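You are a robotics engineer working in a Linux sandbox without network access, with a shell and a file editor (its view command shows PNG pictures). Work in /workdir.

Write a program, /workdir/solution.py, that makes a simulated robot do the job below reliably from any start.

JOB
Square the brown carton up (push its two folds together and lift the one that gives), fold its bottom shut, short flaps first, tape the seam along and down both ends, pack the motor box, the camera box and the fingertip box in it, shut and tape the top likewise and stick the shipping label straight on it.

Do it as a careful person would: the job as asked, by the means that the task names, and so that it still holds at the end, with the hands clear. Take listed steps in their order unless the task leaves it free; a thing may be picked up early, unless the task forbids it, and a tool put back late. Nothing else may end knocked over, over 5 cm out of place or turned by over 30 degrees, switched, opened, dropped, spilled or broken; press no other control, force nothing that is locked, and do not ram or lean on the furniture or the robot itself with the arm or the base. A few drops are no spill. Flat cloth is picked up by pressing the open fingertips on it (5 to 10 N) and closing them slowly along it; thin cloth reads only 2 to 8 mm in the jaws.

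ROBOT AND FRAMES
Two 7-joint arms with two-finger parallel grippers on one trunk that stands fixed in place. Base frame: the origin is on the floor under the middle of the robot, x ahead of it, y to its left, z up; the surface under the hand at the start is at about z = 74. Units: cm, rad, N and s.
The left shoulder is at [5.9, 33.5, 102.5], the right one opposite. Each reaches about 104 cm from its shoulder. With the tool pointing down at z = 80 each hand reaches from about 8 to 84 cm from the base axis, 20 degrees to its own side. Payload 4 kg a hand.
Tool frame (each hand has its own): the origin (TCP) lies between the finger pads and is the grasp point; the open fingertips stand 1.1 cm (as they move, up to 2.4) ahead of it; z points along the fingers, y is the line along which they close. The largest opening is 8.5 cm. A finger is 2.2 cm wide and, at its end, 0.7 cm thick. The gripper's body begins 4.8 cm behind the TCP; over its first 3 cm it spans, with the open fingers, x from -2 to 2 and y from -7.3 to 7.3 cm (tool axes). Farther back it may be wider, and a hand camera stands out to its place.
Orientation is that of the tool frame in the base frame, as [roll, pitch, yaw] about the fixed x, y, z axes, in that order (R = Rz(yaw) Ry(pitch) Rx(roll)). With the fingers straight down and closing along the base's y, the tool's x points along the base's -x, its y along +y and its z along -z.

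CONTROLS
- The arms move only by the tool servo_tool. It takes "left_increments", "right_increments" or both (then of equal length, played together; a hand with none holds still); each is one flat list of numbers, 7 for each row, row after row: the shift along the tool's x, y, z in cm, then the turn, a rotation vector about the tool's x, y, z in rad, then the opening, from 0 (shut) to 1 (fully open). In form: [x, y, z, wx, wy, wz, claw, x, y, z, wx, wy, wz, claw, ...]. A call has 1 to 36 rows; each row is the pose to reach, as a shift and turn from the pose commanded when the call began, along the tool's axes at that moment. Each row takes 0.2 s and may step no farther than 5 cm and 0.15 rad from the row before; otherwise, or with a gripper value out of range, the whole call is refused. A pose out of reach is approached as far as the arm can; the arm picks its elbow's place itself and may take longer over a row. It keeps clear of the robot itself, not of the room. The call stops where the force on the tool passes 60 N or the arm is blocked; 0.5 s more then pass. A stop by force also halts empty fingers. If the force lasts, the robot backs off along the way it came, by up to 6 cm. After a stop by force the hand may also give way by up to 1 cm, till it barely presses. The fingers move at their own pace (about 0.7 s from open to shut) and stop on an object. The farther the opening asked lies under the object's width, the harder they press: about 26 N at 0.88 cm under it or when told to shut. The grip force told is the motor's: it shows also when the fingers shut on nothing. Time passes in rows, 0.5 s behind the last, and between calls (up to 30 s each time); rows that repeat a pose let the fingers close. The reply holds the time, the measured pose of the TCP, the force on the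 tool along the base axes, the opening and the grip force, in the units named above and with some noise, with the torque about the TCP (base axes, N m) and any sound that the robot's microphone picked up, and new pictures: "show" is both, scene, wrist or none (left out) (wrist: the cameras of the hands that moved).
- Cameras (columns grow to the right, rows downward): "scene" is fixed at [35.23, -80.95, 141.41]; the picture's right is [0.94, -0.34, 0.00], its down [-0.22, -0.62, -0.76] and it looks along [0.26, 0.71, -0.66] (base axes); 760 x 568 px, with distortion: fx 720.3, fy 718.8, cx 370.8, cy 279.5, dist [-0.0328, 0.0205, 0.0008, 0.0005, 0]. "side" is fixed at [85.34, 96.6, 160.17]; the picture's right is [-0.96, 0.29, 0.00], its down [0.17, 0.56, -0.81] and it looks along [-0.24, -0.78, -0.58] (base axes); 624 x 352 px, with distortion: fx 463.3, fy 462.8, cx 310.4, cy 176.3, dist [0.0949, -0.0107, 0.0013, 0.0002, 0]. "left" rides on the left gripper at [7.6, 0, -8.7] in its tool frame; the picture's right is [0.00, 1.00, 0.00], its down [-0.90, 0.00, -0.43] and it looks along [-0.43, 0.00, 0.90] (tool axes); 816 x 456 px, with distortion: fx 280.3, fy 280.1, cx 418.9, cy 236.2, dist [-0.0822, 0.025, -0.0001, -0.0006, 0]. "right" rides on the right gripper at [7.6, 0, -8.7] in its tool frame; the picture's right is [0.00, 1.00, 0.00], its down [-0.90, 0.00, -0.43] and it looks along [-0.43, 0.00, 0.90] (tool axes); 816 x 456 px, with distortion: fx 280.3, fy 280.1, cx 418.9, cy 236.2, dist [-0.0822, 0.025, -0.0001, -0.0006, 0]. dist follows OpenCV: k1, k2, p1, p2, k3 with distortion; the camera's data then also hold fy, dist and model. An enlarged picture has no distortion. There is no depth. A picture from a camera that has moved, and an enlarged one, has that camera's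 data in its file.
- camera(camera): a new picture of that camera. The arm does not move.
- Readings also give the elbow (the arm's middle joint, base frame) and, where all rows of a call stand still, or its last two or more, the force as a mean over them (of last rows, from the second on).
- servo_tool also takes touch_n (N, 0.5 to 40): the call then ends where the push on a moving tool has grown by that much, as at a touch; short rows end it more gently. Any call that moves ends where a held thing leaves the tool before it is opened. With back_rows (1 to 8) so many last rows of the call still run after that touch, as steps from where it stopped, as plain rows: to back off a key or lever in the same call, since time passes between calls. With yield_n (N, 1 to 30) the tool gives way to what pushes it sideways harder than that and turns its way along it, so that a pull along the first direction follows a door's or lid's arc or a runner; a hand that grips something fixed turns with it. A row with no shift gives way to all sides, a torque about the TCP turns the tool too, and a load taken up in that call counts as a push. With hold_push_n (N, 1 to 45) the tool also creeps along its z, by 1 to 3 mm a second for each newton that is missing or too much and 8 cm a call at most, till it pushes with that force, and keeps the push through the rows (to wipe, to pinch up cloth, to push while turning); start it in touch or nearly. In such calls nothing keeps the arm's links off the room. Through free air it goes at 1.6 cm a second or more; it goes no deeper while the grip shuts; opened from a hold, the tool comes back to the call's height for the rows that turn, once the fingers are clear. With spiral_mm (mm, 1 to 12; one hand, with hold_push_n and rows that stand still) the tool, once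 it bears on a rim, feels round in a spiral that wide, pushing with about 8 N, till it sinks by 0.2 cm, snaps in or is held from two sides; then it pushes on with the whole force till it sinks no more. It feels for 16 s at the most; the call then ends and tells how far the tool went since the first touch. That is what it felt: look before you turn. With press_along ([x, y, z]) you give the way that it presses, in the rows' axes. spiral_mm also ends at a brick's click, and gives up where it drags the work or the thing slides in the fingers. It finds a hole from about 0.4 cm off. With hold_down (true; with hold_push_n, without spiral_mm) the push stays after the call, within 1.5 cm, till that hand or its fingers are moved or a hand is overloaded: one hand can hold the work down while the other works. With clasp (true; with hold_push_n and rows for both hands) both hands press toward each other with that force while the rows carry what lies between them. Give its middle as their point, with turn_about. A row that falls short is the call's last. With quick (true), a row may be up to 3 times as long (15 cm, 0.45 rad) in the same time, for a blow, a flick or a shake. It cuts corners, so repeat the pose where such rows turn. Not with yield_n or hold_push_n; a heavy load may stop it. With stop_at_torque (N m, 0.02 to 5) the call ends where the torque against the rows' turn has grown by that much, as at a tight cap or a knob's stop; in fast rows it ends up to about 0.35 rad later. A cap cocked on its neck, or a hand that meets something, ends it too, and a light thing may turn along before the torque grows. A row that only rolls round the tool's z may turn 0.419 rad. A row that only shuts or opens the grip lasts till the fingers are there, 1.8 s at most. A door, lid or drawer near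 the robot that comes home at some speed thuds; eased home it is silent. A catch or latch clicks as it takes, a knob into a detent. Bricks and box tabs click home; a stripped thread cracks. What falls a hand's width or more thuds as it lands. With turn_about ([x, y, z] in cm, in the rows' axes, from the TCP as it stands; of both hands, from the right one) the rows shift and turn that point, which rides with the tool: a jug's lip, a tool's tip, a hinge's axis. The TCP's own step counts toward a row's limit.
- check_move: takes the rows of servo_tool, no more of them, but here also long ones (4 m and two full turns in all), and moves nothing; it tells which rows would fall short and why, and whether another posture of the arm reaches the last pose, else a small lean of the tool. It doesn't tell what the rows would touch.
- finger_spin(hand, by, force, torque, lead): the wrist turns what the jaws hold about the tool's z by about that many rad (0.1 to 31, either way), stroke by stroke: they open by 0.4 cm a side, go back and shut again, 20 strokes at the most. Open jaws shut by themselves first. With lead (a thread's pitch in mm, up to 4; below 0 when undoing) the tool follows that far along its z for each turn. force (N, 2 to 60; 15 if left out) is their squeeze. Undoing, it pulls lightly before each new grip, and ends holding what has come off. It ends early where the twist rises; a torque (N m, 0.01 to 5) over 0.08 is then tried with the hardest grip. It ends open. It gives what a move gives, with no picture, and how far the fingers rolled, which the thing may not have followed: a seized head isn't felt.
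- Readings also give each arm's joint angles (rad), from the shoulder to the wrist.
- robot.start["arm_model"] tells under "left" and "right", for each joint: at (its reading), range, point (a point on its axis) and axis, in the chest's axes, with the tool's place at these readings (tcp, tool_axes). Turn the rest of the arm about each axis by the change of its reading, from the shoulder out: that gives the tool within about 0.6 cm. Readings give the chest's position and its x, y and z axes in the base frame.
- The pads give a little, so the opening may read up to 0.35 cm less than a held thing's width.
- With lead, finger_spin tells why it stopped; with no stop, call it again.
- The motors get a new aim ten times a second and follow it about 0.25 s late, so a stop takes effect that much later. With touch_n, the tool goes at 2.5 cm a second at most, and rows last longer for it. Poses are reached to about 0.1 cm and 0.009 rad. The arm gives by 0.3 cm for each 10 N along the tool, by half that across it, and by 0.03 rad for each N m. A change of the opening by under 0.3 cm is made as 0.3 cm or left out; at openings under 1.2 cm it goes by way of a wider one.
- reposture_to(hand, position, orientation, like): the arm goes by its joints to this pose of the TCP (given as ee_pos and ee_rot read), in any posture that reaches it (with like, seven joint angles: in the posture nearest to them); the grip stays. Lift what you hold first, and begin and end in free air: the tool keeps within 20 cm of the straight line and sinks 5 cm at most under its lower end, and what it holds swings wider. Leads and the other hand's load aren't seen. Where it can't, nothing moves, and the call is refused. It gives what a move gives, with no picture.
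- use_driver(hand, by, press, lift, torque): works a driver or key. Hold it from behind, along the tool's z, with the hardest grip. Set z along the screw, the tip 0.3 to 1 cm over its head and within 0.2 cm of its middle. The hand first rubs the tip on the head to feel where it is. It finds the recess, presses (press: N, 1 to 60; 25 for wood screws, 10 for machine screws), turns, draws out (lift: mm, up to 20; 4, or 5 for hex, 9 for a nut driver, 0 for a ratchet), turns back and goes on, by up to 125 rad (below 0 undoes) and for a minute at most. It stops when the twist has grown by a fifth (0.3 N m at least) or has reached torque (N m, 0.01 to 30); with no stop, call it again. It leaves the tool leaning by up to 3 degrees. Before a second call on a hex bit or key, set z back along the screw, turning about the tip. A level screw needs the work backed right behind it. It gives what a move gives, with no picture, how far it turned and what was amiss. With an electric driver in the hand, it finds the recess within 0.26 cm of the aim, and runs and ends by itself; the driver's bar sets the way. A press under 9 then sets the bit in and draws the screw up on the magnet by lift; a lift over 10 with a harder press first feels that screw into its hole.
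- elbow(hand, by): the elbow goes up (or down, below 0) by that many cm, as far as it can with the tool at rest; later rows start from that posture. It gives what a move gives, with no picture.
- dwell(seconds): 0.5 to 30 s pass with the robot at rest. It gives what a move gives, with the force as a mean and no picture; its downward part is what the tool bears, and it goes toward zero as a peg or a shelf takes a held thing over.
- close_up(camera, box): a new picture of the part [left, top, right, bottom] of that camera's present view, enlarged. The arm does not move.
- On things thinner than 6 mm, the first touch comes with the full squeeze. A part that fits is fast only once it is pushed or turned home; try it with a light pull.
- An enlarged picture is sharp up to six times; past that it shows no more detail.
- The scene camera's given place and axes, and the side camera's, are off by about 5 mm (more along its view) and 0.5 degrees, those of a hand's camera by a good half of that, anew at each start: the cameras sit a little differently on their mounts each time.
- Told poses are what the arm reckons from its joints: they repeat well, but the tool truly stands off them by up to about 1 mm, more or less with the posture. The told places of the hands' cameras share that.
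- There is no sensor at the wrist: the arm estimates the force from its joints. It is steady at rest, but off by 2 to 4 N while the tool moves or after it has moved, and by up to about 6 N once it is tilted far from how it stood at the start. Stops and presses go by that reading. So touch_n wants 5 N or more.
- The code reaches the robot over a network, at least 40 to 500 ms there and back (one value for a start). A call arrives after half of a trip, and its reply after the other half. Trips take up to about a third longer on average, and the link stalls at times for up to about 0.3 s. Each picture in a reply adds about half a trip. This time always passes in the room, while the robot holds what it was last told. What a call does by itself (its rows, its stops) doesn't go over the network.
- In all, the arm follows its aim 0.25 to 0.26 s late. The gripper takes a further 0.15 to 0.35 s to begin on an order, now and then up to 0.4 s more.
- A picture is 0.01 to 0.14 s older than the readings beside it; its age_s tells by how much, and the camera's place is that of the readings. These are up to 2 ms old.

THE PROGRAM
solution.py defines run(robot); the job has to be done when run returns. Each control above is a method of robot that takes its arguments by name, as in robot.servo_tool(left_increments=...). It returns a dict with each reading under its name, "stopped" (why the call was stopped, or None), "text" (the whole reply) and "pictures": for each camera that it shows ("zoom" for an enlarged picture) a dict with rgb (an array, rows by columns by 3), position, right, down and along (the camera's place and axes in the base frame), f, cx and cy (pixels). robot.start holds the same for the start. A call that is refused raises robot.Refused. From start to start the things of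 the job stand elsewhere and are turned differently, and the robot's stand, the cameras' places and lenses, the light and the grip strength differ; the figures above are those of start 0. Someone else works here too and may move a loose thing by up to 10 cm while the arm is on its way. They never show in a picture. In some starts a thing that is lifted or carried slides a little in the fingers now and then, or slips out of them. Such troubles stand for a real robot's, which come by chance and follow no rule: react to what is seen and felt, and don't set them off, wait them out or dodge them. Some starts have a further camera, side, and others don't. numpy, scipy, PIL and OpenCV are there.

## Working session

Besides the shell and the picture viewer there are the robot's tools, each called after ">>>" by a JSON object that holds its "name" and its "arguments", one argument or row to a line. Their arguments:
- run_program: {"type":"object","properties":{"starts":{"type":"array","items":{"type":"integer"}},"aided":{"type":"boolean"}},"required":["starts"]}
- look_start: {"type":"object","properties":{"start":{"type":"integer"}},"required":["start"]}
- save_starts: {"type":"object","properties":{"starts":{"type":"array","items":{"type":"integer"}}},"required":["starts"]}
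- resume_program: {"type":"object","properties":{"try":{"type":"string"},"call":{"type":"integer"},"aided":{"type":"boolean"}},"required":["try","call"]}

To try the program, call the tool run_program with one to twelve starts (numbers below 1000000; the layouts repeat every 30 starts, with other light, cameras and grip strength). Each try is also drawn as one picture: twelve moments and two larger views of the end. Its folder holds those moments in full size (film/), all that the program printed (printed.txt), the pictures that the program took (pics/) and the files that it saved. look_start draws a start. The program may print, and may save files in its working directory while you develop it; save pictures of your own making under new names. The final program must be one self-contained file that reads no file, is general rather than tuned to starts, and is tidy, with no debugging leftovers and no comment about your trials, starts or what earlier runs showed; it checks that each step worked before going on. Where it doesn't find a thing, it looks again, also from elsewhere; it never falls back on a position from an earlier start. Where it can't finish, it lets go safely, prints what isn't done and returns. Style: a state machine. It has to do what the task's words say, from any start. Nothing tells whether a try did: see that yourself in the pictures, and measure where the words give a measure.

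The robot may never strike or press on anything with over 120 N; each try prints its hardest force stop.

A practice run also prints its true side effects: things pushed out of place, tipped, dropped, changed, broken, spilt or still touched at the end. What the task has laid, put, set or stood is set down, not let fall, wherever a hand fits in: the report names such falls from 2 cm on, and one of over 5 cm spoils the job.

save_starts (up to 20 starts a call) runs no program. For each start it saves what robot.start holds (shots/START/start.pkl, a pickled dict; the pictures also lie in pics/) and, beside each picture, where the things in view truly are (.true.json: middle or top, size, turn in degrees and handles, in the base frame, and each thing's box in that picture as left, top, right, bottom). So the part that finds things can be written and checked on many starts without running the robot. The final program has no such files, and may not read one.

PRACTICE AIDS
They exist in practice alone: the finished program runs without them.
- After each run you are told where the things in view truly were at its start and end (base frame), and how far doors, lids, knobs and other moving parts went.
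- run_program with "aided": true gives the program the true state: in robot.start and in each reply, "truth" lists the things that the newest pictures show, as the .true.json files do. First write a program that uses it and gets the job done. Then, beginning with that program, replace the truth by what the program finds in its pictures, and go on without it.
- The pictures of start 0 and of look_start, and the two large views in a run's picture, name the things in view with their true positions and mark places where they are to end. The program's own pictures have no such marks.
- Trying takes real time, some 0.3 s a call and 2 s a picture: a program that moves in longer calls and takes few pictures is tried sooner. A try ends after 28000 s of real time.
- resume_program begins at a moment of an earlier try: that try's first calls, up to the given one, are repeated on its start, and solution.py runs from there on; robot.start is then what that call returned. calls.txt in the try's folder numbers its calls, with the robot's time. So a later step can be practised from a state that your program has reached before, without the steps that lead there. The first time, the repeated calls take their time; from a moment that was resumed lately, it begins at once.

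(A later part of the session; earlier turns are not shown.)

View /workdir/tmp/m.png

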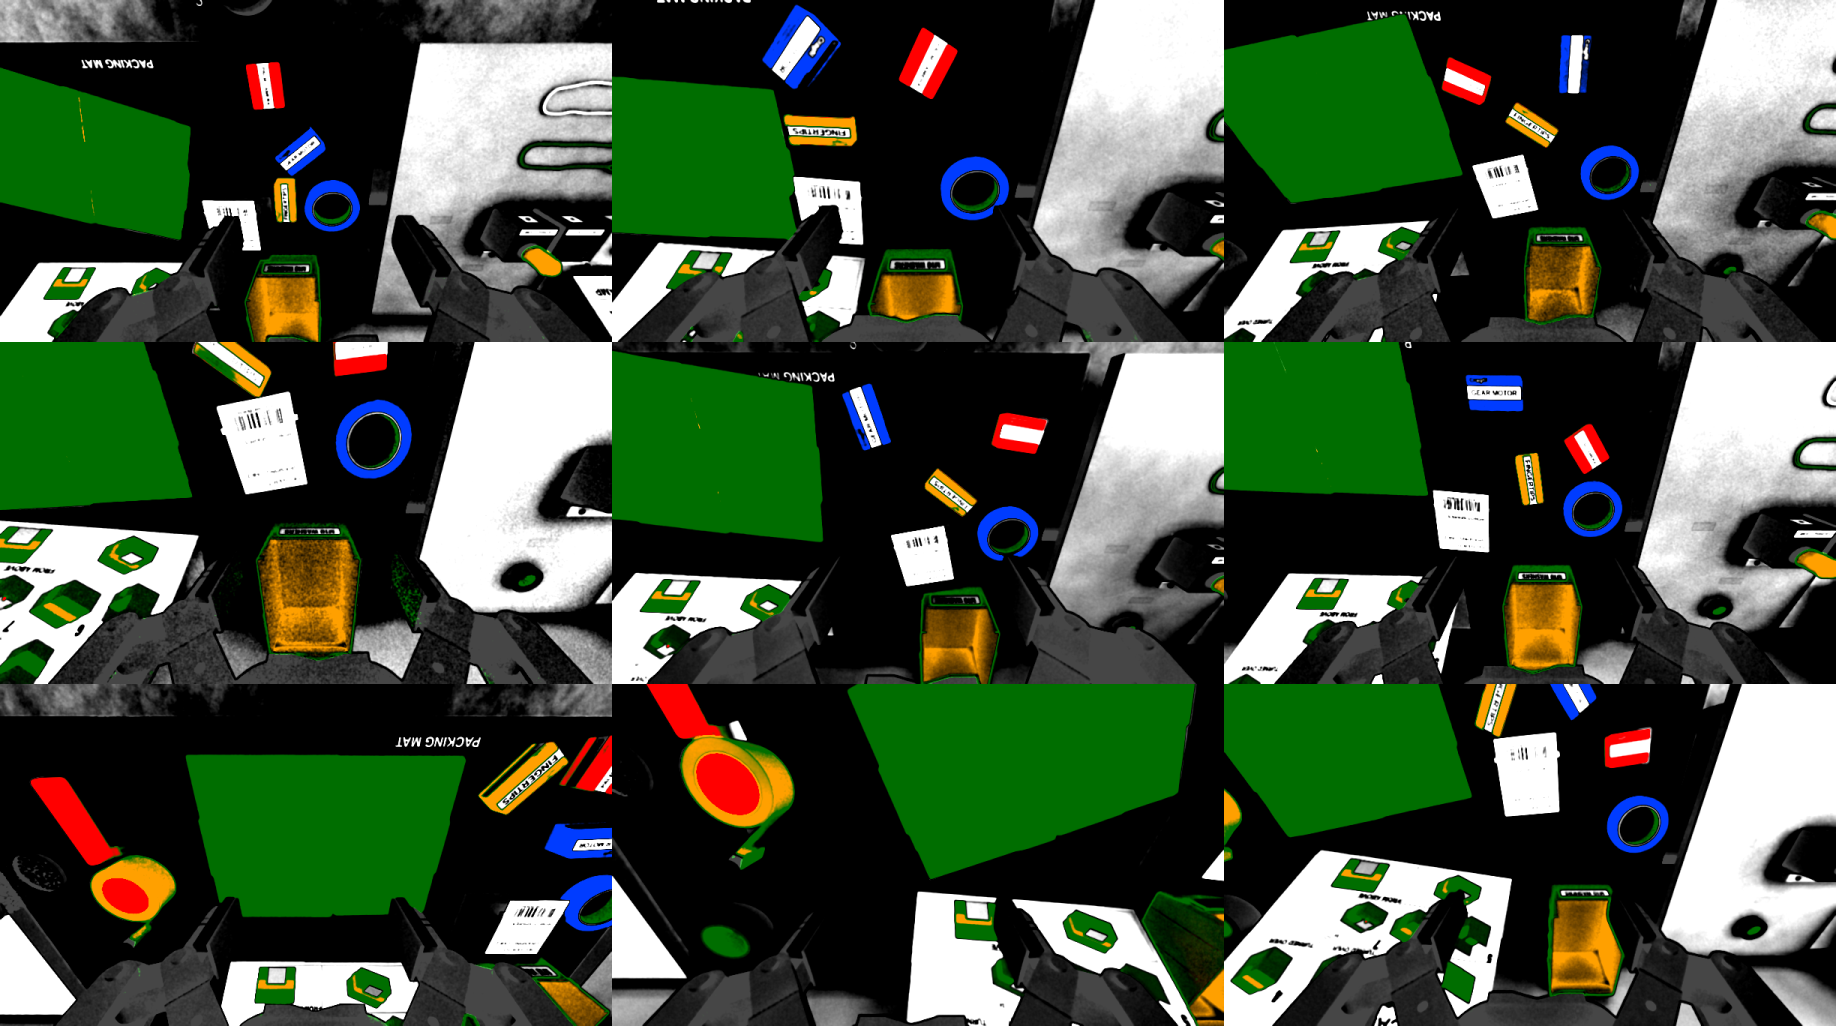

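```bash
cd /workdir && ls && ls parts src tmp | head -120
```

```text
mk.sh
parts
pics
runs
shots
solution.py
src
start0
tmp
parts:
a_base.py
c_vision.py

src:
common.py
e1.py
e10.py
e11.py
e12.py
e13.py
e14.py
e15.py
e16.py
e2.py
e3.py
e4.py
e5.py
e6.py
e7.py
e8.py
e9.py
kin.py
lib0.py
model.py

tmp:
a.png
b.png
cm.py
cs.py
g1.py
geo.py
gk.py
gk2.py
gk3.py
kt.py
lay.py
lay2.py
m.png
m0.png
m12.png
m18.png
m24.png
m6.png
mont.py
sum.py
```

```bash
cd /workdir && cat parts/a_base.py parts/c_vision.py
```

```text
"""Erects a flat carton, tapes its bottom, packs three boxes, tapes its top and labels it.

Lengths are in cm, angles in degrees unless they are joint angles, forces in N. The carton's own axes
are u (along the seam, to the robot's left) and v (across the seam, away from the robot).
"""
from collections import namedtuple
from itertools import product

import cv2
import numpy as np
from scipy.optimize import least_squares
from scipy.spatial.transform import Rotation

X, Y, Z = np.eye(3)
HANDS = ("left", "right")
SIDE = {"left": 1, "right": -1}
OTHER = {"left": "right", "right": "left"}
TABLE = 74.0
STROKE = 8.5

# The carton: half sizes to the creases, and the length of a flap.
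HALF_U, HALF_V, HALF_WALL, FLAP, BOARD = 11.2, 9.25, 5.05, 9.2, 0.4
SHORT_HINGE, SHUT_TOP = 4.6, 5.25
BOXES = {"motor box": (8.0, 4.5, 4.0), "camera box": (6.5, 5.0, 3.5), "fingertip box": (9.0, 4.0, 3.0)}
BOX_COLOUR = {"motor box": "blue", "camera box": "red", "fingertip box": "orange"}
LABEL_LENGTH, LABEL_WIDTH, FEEDER_TOP = 11.4, 9.1, 81.5
# The tape gun's own axes: x from the handle to the roller, y towards the roll, z up as it lies.
GUN_LEVEL = 76.9
ROLLER = np.array([14.15, -5.05, 0.0])


class Trouble(Exception):
    """A step did not work out."""


# ---------------------------------------------------------------------------------------------- geometry

Pose = namedtuple("Pose", "p R opening")
Block = namedtuple("Block", "centre R half")


def sin(degrees):
    return np.sin(np.radians(degrees))


def cos(degrees):
    return np.cos(np.radians(degrees))


def unit(vector):
    return np.asarray(vector, float) / np.linalg.norm(vector)


def rot(axis, degrees):
    return Rotation.from_rotvec(unit(axis) * np.radians(degrees)).as_matrix()


def yawed(degrees):
    c, s = cos(degrees), sin(degrees)
    return np.array([[c, -s, 0], [s, c, 0], [0, 0, 1.0]])


def wrap(degrees, period=360):
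    return (degrees + period / 2) % period - period / 2


def turn_between(first, second):
    return Rotation.from_matrix(second @ first.T).as_rotvec()


def aimed(fingers, camera):
    """The orientation with the fingers along one direction and the camera towards the other."""
    z = unit(fingers)
    x = unit(camera - z * (camera @ z))
    return np.stack([x, np.cross(z, x), z], 1)


def leaning(out, degrees, camera=1):
    """A hand that leans from upright towards `out`, with its camera on that side (1) or opposite (-1)."""
    return aimed(-Z * cos(degrees) - out * sin(degrees), (out * cos(degrees) - Z * sin(degrees)) * camera)


def finger_reach(opening):
    """How far the fingertips stand ahead of the TCP."""
    return np.interp(opening, [0, 0.25, 0.5, 0.75, 1], [2.4, 2.35, 2.15, 1.75, 1.1])


def tips_at(point, R, opening=0.0, short=0.0):
    """The pose that puts the fingertips, or a place `short` behind them, at a point."""
    return Pose(point - R[:, 2] * (finger_reach(opening) - short), R, opening)


def shifted(pose, by):
    return pose._replace(p=pose.p + by)


def opened(pose, opening):
    return pose._replace(opening=opening)


def steps_between(first, second, cm, rad):
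    return max(1, int(np.ceil(max(np.linalg.norm(second.p - first.p) / cm,
                                  np.linalg.norm(turn_between(first.R, second.R)) / rad) - 1e-6)))


def between(first, second, count):
    """`count` even steps that lead from one pose to the next."""
    turn = turn_between(first.R, second.R)
    return [Pose(first.p + (second.p - first.p) * k, Rotation.from_rotvec(turn * k).as_matrix() @ first.R,
                 second.opening) for k in np.arange(1, count + 1) / count]


def densified(path, cm=5.0, rad=0.25):
    return path[:1] + [pose for a, b in zip(path, path[1:]) for pose in between(a, b, steps_between(a, b, cm, rad))]


def block(centre, R, size):
    return Block(np.asarray(centre, float), R, np.asarray(size, float) / 2)


CORNER_SIGNS = np.array(list(product((-1, 1), repeat=3)))


def corners(solid):
    return solid.centre + (CORNER_SIGNS * solid.half) @ solid.R.T


def gap_to_blocks(balls, blocks):
    """The least gap between balls (..., n, 4: centre and radius) and blocks."""
    gap = np.full(balls.shape[:-2], 99.0)
    for solid in blocks:
        out = np.abs((balls[..., :3] - solid.centre) @ solid.R) - solid.half
        distance = np.linalg.norm(np.maximum(out, 0), axis=-1) + np.minimum(out.max(-1), 0)
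        gap = np.minimum(gap, (distance - balls[..., 3]).min(-1))
    return gap


def gap_to_balls(balls, others):
    distance = np.linalg.norm(balls[..., :, None, :3] - others[..., None, :, :3], axis=-1)
    return (distance - balls[..., :, None, 3] - others[..., None, :, 3]).min((-1, -2))


# ------------------------------------------------------------------------------------------------ vision

TABLE_COLOUR = np.array([102.0, 121.0, 148.0])


def ramp(value, low, high):
    return np.clip((value - low) / (high - low), 0, 1)


class View:
    """An undistorted picture of a hand camera, with per-pixel evidence for the colours of the job's things."""

    def __init__(self, picture, robot_balls):
        self.K = np.array([[picture["f"], 0, picture["cx"]], [0, picture.get("fy", picture["f"]), picture["cy"]], [0, 0, 1]])
        self.rgb = cv2.undistort(np.ascontiguousarray(picture["rgb"]), self.K, np.array(picture.get("dist", np.zeros(5)), float))
        self.told = np.array(picture["position"], float), np.stack([picture[k] for k in ("right", "down", "along")], 1)
        self.robot_balls = robot_balls
        self.calibrate(np.zeros(6), np.ones(3))

    def calibrate(self, mount, gain):
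        """Takes the camera's offset on its mount (shift and turn, in its own axes) and its colour gains."""
        position, axes = self.told
        self.position, self.axes = position + axes @ mount[:3], axes @ Rotation.from_rotvec(mount[3:]).as_matrix()
        self.gain, self.maps = gain, {}

    def project(self, points):
        local = (points - self.position) @ self.axes
        return local[:, :2] / np.maximum(local[:, 2:], 1.5) * self.K[[0, 1], [0, 1]] + self.K[:2, 2]

    def rays(self, pixels):
        flat = (np.asarray(pixels, float) - self.K[:2, 2]) / self.K[[0, 1], [0, 1]]
        rays = np.c_[flat, np.ones(len(flat))] @ self.axes.T
        return rays / np.linalg.norm(rays, axis=1, keepdims=True)

    def on_level(self, pixels, level):
        rays = self.rays(pixels)
        return self.position + rays * (level - self.position[2]) / np.minimum(rays[:, 2:], -1e-3)

    def free(self):
        """1 where no part of the robot is in the way."""
        if "free" not in self.maps:
            free = np.ones(self.rgb.shape[:2], np.uint8)
            for ball in self.robot_balls:
                ray = ball[:3] - self.position
                if ray @ self.axes[:, 2] > ball[3] + 1:
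                    rim = aimed(ray, np.array([0.6, 0.48, 0.64]))[:, :2] @ np.array([cos(np.arange(0, 360, 30)), sin(np.arange(0, 360, 30))])
                    outline = self.project(ball[:3] + rim.T * (ball[3] * 1.15 + 0.25))
                    cv2.fillConvexPoly(free, np.clip(outline, -3000, 3000).astype(np.int32), 0)
            self.maps["free"] = free
        return self.maps["free"]

    def colour(self, name):
        """How well each pixel fits a named colour, from 0 to 1."""
        if "white" not in self.maps:
            r, g, b = cv2.split(cv2.GaussianBlur(self.rgb.astype(np.float32), (0, 0), 0.7) * self.gain.astype(np.float32) + 5)
            rg, gb = np.log(r / g), np.log(g / b)
            warm = ramp(rg + gb, 0.18, 0.34) * ramp(rg, 0.06, 0.13)
            red = ramp(r - g, 22, 42) * ramp(rg - 2 * gb, -0.08, 0.05)
            orange = np.maximum(ramp(r - b, 85, 105) * ramp(rg, 0.18, 0.25), ramp(rg, 0.33, 0.4)) * ramp(gb, 0.12, 0.22) * (1 - red)
            self.maps.update(
                red=red, orange=orange, brown=warm * (1 - red) * (1 - orange) * ramp(gb, 0.9, 0.7),
                blue=np.maximum(ramp(b - g, 34, 44), ramp(gb, -0.27, -0.34) * ramp(b - g, 18, 26)),
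                white=ramp(np.minimum(np.minimum(r, g), b), 125, 160) * ramp(np.abs(rg + gb), 0.24, 0.14),
                dark=ramp(np.maximum(r, b), 38, 26), saturation=rg + gb)
        return self.maps[name]
```

```bash
cd /workdir && cat src/lib0.py src/kin.py src/common.py && head -c 1500 src/model.py && cat mk.sh
```

```text
import numpy as np, cv2, time
from scipy.spatial.transform import Rotation as Rot
HANDS=('left','right')
X,Y,Z=np.eye(3)
D=np.radians
def unit(v):
    v=np.asarray(v,float); return v/np.linalg.norm(v)
def rot(axis,a): return Rot.from_rotvec(unit(axis)*a).as_matrix()
def frame(z,y):
    z=unit(z); y=np.asarray(y,float); y=unit(y-z*(y@z)); return np.stack([np.cross(y,z),y,z],1)
DOWN=frame(-Z,Y)
def tip(o): return 1.1+1.3*np.sqrt(max(0,1-o*o))**1.0 if False else np.interp(o,[0,.25,.5,.75,1],[2.4,2.35,2.15,1.75,1.1])
class Bot:
    def __init__(s,robot):
        s.r=robot; s.last=robot.start if 'left_ee_pos' in robot.start else robot.dwell(seconds=.5); s.cmd={}; s.op={}; s.truth={}
        for h in HANDS:
            s.cmd[h]=s.pose(h); s.op[h]=float(np.clip(s.last[h+'_gripper_width']/8.5,0,1))
            if s.last[h+'_grip_force']>8: s.op[h]=0.
        s.note(robot.start)
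    def note(s,r):
        if 'left_ee_pos' in r: s.last=r
        for ln in (r.get('text') or '').split('\n'):
            if ln.startswith('heard'): print('  ~~',ln,r.get('clock'))
        for t in r.get('truth',[]) or []: s.truth[t['name']]=t
        return r
    def pose(s,h): return np.array(s.last[h+'_ee_pos'],float),Rot.from_euler('xyz',s.last[h+'_ee_rot']).as_matrix()
    def force(s,h): return np.array(s.last[h+'_force'],float)
    def rows(s,h,wps,v,w):
        p,R=s.cmd[h]; o=s.op[h]; segs=[]
        for wp in wps:
            p2=p if wp[0] is None else np.asarray(wp[0],float); R2=R if len(wp)<2 or wp[1] is None else wp[1]; o2=o if len(wp)<3 or wp[2] is None else wp[2]
            rv=Rot.from_matrix(R2@R.T).as_rotvec()
            n=max(1,int(np.ceil(max(np.linalg.norm(p2-p)/v,np.linalg.norm(rv)/w)-1e-6)))
            segs.append((p,R,p2,rv,o2,n)); p,R,o=p2,R2,o2
        return segs
    def move(s,left=None,right=None,v=4.,w=.14,hold=0,**kw):
        W={h:x for h,x in (('left',left),('right',right)) if x is not None}
        W={h:([x] if isinstance(x,tuple) else x) for h,x in W.items()}
        m=max(len(x) for x in W.values())
        W={h:x+[(None,)]*(m-len(x)) for h,x in W.items()}
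        S={h:s.rows(h,x,v,w) for h,x in W.items()}
        P={h:[] for h in W}
        for k in range(m):
            n=max(S[h][k][5] for h in W)
            for h in W:
                p,R,p2,rv,o,_=S[h][k]
                P[h]+=[(p+(p2-p)*(i/n),Rot.from_rotvec(rv*i/n).as_matrix()@R,o) for i in range(1,n+1)]
        for h in W: P[h]+=[P[h][-1]]*hold
        N=len(next(iter(P.values())))
        for a in range(0,N,36):
            args={}
            for h in W:
                p0,R0=s.cmd[h]; fl=[]
                for p,R,o in P[h][a:a+36]:
                    fl+=list(R0.T@(p-p0))+list(Rot.from_matrix(R0.T@R).as_rotvec())+[o]
                args[h+'_increments']=[float(x) for x in fl]
            r=s.note(s.r.servo_tool(**args,**kw))
            for h in W:
                p,R,o=P[h][a:a+36][-1]; s.op[h]=o
                pm,Rm=s.pose(h)
                off=np.linalg.norm(pm-p); offr=np.linalg.norm(Rot.from_matrix(Rm@R.T).as_rotvec())
                if r['stopped'] or off>3 or offr>.15 or 'hold_push_n' in kw or 'yield_n' in kw:
                    s.cmd[h]=(pm,Rm)
                    if not r['stopped'] and not kw: print('!! short',h,round(off,2),round(offr,3),'')
                else: s.cmd[h]=(p,R)
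            if r['stopped']:
                for h in HANDS: s.cmd[h]=s.pose(h)
            if r['stopped']: print('STOP:',r['stopped'][:90]); break
        return r
    def repo(s,h,p,R,like=None):
        kw={} if like is None else dict(like=[float(x) for x in like])
        r=s.note(s.r.reposture_to(hand=h,position=[float(x) for x in p],orientation=[float(x) for x in Rot.from_matrix(R).as_euler('xyz')],**kw))
        s.cmd[h]=s.pose(h) if r['stopped'] else (np.array(p,float),R)
        return r
    def grip(s,h,o,n=1): return s.move(**{h:(None,None,o)},hold=n)
    def cam(s,c): return s.note(s.r.camera(camera=c))['pictures'][c]
    def zoom(s,c,pt,cm,pic=None):
        pic=pic or s.pics0(c)
        d=np.array(pt,float)-pic['position']; dz=d@pic['along']
        u=pic['cx']+pic['f']*d@pic['right']/dz; v=pic['cy']+pic['f']*d@pic['down']/dz
        H,W=pic['rgb'].shape[:2]; hw=min(cm*pic['f']/dz,W/2); hh=hw*H/W
        u=np.clip(u,hw,W-hw); v=np.clip(v,hh,H-hh)
        return s.note(s.r.close_up(camera=c,box=[int(u-hw),int(v-hh),int(u+hw),int(v+hh)]))
    def pics0(s,c):
        if c in HANDS: return s.cam(c)
        if not hasattr(s,'p0'): s.p0={}
        if c not in s.p0: s.p0[c]=s.r.start.get('pictures',{}).get(c) or s.cam(c)
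        return s.p0[c]
    def st(s,tag=''):
        L=s.last; T=s.truth
        f=lambda v:' '.join('%.1f'%x for x in v)
        ang=' '.join('%s:%.0f'%(''.join(w[0] if w!='back' else 'B' for w in n.split()[2:]),t['now']) for n,t in sorted(T.items()) if 'now' in t and 'carton' in n)
        c=T.get('brown carton')
        print(f"{tag} t={L['clock']:.0f} L[{f(L['left_ee_pos'])}] F[{f(L['left_force'])}] w{L['left_gripper_width']:.1f} R[{f(L['right_ee_pos'])}] F[{f(L['right_force'])}] w{L['right_gripper_width']:.1f} | {ang} |",(c['centre'],c['yaw'],c['tilt']) if c else None)
class Kin:
    """Forward and inverse kinematics of one arm in the base frame."""
    def __init__(s,m,chest):
        s.at=np.array(m['at']); s.lo,s.hi=np.array(m['range']).T
        s.pt=np.array(m['point'])+chest; s.ax=np.array([unit(a) for a in m['axis']])
        s.tcp=np.array(m['tcp'])+chest
        s.R=Rot.from_matrix(np.array(m['tool_axes']).T).as_matrix()
        s.K=[np.cross(np.eye(3),a) for a in s.ax]
    def fk(s,q):
        R=np.eye(3); t=np.zeros(3); pts=np.empty((7,3)); axs=np.empty((7,3))
        for i in range(7):
            pts[i]=R@s.pt[i]+t; axs[i]=R@s.ax[i]
            a=q[i]-s.at[i]; K=s.K[i]
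            R=R@(np.eye(3)+np.sin(a)*K+(1-np.cos(a))*K@K); t=pts[i]-R@s.pt[i]
        return R@s.tcp+t,R@s.R,pts,axs
    def ik(s,p,R,q,it=60,pull=0.):
        q=np.array(q,float)
        for k in range(it):
            pc,Rc,pts,axs=s.fk(q)
            e=np.r_[(p-pc)/30,Rot.from_matrix(R@Rc.T).as_rotvec()]
            n=np.linalg.norm(e)
            if n<1e-3 and (not pull or k>6): return q,True
            J=np.vstack([np.cross(axs,pc-pts).T/30,axs.T])
            Ji=J.T@np.linalg.inv(J@J.T+1e-3*np.eye(6))
            dq=Ji@(e*min(1,.4/max(n,1e-9)))
            if pull:
                u=(2*q-s.lo-s.hi)/(s.hi-s.lo)
                dq-=(np.eye(7)-Ji@J)@(pull*u**5)
            q=np.clip(q+dq,s.lo,s.hi)
        return q,n<3e-3
    def margin(s,q): return float(np.minimum(q-s.lo,s.hi-q).min())
def densify(poses,v=6.,w=.3):
    out=[poses[0]]
    for (p,R),(p2,R2) in zip(poses,poses[1:]):
        rv=Rot.from_matrix(R2@R.T).as_rotvec()
        n=max(1,int(np.ceil(max(np.linalg.norm(p2-p)/v,np.linalg.norm(rv)/w))))
        out+=[(p+(p2-p)*i/n,Rot.from_rotvec(rv*i/n).as_matrix()@R) for i in range(1,n+1)]
    return out
def track(k,poses,q):
    qs=[]
    for p,R in poses:
        q,ok=k.ik(p,R,q,25,.1)
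        if not ok: return None
        qs.append(q)
    return qs
def path_score(k,qs,side):
    m=min(k.margin(q) for q in qs)
    el=np.array([k.fk(q)[2][3] for q in qs])
    return min(m,.5)*4+min(el[:,2].min()-115,8)/20+min((el[:,1]*side).min()-15,10)/25-.3*max(0,.35-min(abs(q[5]) for q in qs))
def best_posture(k,side,poses,qnow,n=24):
    poses=densify([(np.array(p[0],float),p[1]) for p in poses]); rg=np.random.default_rng(1); res=[]
    for i in range(n):
        q0=np.array(qnow,float) if i==0 else np.array([rg.uniform(-.9,.9),.8,rg.uniform(-1.3,1.3),1.4,rg.uniform(-2.6,2.6),rg.choice([-1,1]),rg.uniform(-2.6,2.6)])
        q,ok=k.ik(*poses[0],q0,80,.1)
        if not ok or q[1]<0 or any(np.abs(q-r[1]).max()<.25 for r in res): continue
        qs=track(k,poses,q)
        res.append((-99 if qs is None else path_score(k,qs,side)-.03*np.abs(q-qnow).sum(),q,qs))
    return max(res,key=lambda r:r[0]) if res else (-99,None,None)
import os
MODEL=None
def kins(b):
    if not hasattr(b,'K'):
        m=b.r.start.get('arm_model') or MODEL
        b.K={h:Kin(m[h],np.array(b.last['chest position'])) for h in HANDS}
    return b.K
HAND_BALLS=np.array([[0,0,0,2.5],[0,4,-1,2],[0,-4,-1,2],[0,4.5,-5.5,3],[0,-4.5,-5.5,3],[0,0,-9,4.2],[0,0,-14,4.7],[7.6,0,-8.7,2.8],[5.5,3,-15.5,3.5],[5.5,-3,-15.5,3.5]])
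def balls(k,q,load=None):
    p,R,pts,_=k.fk(q)
    H=HAND_BALLS if load is None else np.vstack([HAND_BALLS,load])
    t=np.linspace(0,1,5)[:,None]
    links=np.vstack([pts[6]+(pts[5]-pts[6])*t[1::2],pts[5]+(pts[3]-pts[5])*t,pts[3]+(pts[1]-pts[3])*t[1:4]])
    return np.vstack([np.c_[H[:,:3]@R.T+p,H[:,3]],np.c_[links,np.full(len(links),5.5)]])
def clearance(k,q,other,floor,load=None):
    B=balls(k,q,load)
    c=np.where(B[:,0]+B[:,3]>17,B[:,2]-B[:,3]-floor,B[:,2]-B[:,3]-80).min()
    c=min(c,(88-B[:,0]-B[:,3]).min(),(np.hypot(B[:,0]+3,B[:,1])-B[:,3]-8).min())
    own=np.array([[*k.pt[1],7],[*k.pt[0],7]])
    for O,M in ((other,B),(own,B[:-8])):
        c=min(c,(np.linalg.norm(M[:,None,:3]-O[None,:,:3],axis=2)-M[:,None,3]-O[None,:,3]).min()-2)
    return c
def joint_line(a,b,step=.12): return [a+(b-a)*t for t in np.linspace(0,1,2+int(np.abs(b-a).max()/step))]
def transit(b,h,qg,floor=104,load=None):
    K=kins(b); k=K[h]; oh='left' if h=='right' else 'right'
    other=balls(K[oh],b.last[oh+'_joint angles']); q0=np.array(b.last[h+'_joint angles'])
    need=min(0,clearance(k,q0,other,floor,load),clearance(k,qg,other,floor,load))-.5
    ok=lambda a,c:all(clearance(k,q,other,floor,load)>need for q in joint_line(a,c))
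    path=[q0,qg]; rg=np.random.default_rng(0)
    if not ok(q0,qg):
        for i in range(400):
            v=np.clip((q0+qg)/2+rg.normal(size=7)*(.15+i/400)*[.5,.6,.6,.6,1,1,1],k.lo+.1,k.hi-.1)
            if clearance(k,v,other,floor,load)>need and ok(q0,v) and ok(v,qg): path=[q0,v,qg]; break
        else: print('NO PATH')
    def go(a,c,depth=0):
        P=np.array([k.fk(q)[0] for q in joint_line(a,c)])
        d=P[-1]-P[0]; t=np.clip((P-P[0])@d/max(d@d,1e-6),0,1)
        if np.linalg.norm(P-P[0]-t[:,None]*d,axis=1).max()<16 and P[:,2].min()>min(P[0,2],P[-1,2])-3.5 or depth>2:
            try: return b.repo(h,*k.fk(c)[:2],like=c)
            except b.r.Refused as e:
                print('refused',e)
                if depth>3: raise
        go(a,(a+c)/2,depth+1); go((a+c)/2,c,depth+1)
    for a,c in zip(path,path[1:]): go(a,c)
def goto(b,h,*poses,floor=104,load=None):
    k=kins(b)[h]; qn=np.array(b.last[h+'_joint angles'])
    sc,q,qs=best_posture(k,1 if h=='left' else -1,poses,qn)
    print('goto',h,round(sc,2),None if q is None else np.round(q,2),None if qs is None else np.round(qs[-1],2))
    transit(b,h,q,floor,load)
    b.cmd[h]=b.pose(h); b.move(**{h:poses[0]})
SHOW='top'
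def ang(b):
    T=b.truth
    return ' '.join('%s:%.0f'%(''.join(w[0] if w!='back' else 'B' for w in n.split()[2:]),t['now']) for n,t in sorted(T.items()) if 'now' in t and 'carton' in n and 'back wall' not in n and SHOW in n)
def see(b,t,cams=('scene',)):
    for c in cams: b.cam(c)
    c=b.truth.get('brown carton',{})
    print(t,'t%.0f'%b.last['clock'],np.round(b.force('left'),0),np.round(b.force('right'),0),ang(b),c.get('centre'),c.get('yaw'),c.get('tilt'))
def clasp_pose(side,C,half,a,splay=40,o=.5,yaw=0,cam=1):
    # a: angle of hand's backward direction from vertical toward +x
    Rz=rot(Z,yaw); out=Rz@Y*side; back=Rz@np.array([np.sin(D(a)),0,np.cos(D(a))])
    z=-(back*np.cos(D(splay))+out*np.sin(D(splay)))
    xin=unit(-out-z*(-out@z))
    R=np.stack([xin*cam,np.cross(z,xin*cam),z],1)
    return (np.array(C)+out*half-z*tip(o)-xin*1.1,R,o)
def carton(b):
    T=b.truth
    l=np.array(T['brown carton left wall']['centre']); r=np.array(T['brown carton right wall']['centre'])
    return (l+r)/2,unit((l-r)*[1,1,0])
def up(p,dz): return (p[0]+Z*dz,)+tuple(p[1:])
ROLLER=np.array([14.15,-5.05,0])
def grip_in_gun(psi,gx=-5.8,gz=.5,cam=1):
    z=np.array([np.sin(D(psi)),0,-np.cos(D(psi))]); return np.array([gx,-1.7,gz]),frame(z,-Y*cam)
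def gun_pose(r,s,phi,g):
    gx=-(s*np.cos(D(phi))+Z*np.sin(D(phi))); gy=-s*np.sin(D(phi))+Z*np.cos(D(phi)); G=np.stack([gx,gy,np.cross(gx,gy)],1)
    return r+G@(g[0]-ROLLER),G@g[1]
def flap_pose(H,out,th,r,t,gap=1.0,cam=1):
    # closed fingertip on a flap hinged at H (outward normal out), flap angle th from upright, hand leaning out by t
    d=Z*np.cos(D(th))-out*np.sin(D(th)); n=out*np.cos(D(th))+Z*np.sin(D(th))
    z=-(Z*np.cos(D(t))+out*np.sin(D(t))); xo=unit(out-z*(out@z))*cam
    R=np.stack([xo,np.cross(z,xo),z],1)
    return (H+d*r+n*gap-z*1.6,R,0)
def lean(out,t,cam=1):
    z=-(Z*np.cos(D(t))+out*np.sin(D(t))); xo=unit(out-z*(out@z))*cam
    return np.stack([xo,np.cross(z,xo),z],1)
def at(p,R,o=0.,back=0.): return (p-R[:,2]*(tip(o)-back),R,o)
def gunerr(b,g):
    # pose of gun truth vs expected from hand
    t=b.truth.get('red tape gun'); p,R=b.pose('right'); G=R@g[1].T
    o=p-G@g[0]
    return 'gun d',np.round(G.T@(np.array(t['centre'])-o),1),'h',np.round(G.T@(np.array(t['handles'][0])-o),1)
def others(b):
    for k,v in b.truth.items():
        if 'tape' in k and 'masking' not in k and 'gun' not in k: print('   ',v)
MODEL={'left': {'at': [-0.13736, 0.4934, -0.71157, 1.38666, 0.32201, 1.37689, 2.56459], 'range': [[-3.05433, 3.05433], [-2.19911, 2.19911], [-3.05433, 3.05433], [0.03491, 2.53073], [-3.05433, 3.05433], [-2.04204, 2.04204], [-3.05433, 3.05433]], 'point': [[6.0, 33.0, -12.84], [5.93, 33.53, 0.0], [15.71, 35.53, 18.53], [25.28, 36.36, 37.26], [42.15, 24.7, 33.46], [50.86, 19.02, 31.44], [50.88, 19.02, 14.69]], 'axis': [[0.0, 0.0, -1.0], [-0.1369, 0.9906, 0.0], [0.4691, 0.0648, 0.8807], [0.4661, 0.8289, -0.3093], [0.8233, -0.5343, -0.1914], [0.5446, 0.8387, 0.0014], [0.0019, 0.0005, -1.0]], 'slides': [False, False, False, False, False, False, False],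 'tcp': [50.91, 19.02, 0.49], 'tool_axes': [[-1.0, -0.0011, -0.0019], [-0.0011, 1.0, 0.0005], [0.0019, 0.0005, -1.0]]}, 'right': {'at': [-0.30543, 0.54419, -0.88994, 1.53606, 0.43633, 1.26885, 2.49826], 'range': [[-3.05433, 3.05433], [-2.19911, 2.19911], [-3.05433, 3.05433], [0.03491, 2.53073], [-3.05433, 3.05433], [-2.04204, 2.04204], [-3.05433, 3.05433]], 'point': [[6.0, -33.0, -12.84], [5.84, -33.51, 0.0], [16.03, -37.4, 18.0], [26.14, -40.16, 36.25], [41.78, -27.7, 30.34], [49.86, -21.61, 27.21], [49.89, -21.6, 10.46]], 'axis': [[0.0, 0.0, 1.0], [0.3007, 0.9537, 0.0], [-0.4938, 0.1557, -0.8556], [-0.4448, 0.8002, 0.4023], [-0.764, -0.5734, 0.2959], [-0.6007, 0.7995, -0.0015], [-0.0022, 0.0003, 1.0]], 'slides': [False, False, False, False, False, False, False], 'tcp': [49.92, -21.6, -3.74], 'tool_axes': [[-1.0, -0.001, -0.0022], [-#!/bin/bash
cat /workdir/src/lib0.py /workdir/src/kin.py /workdir/src/model.py "$@" > /workdir/solution.py
```

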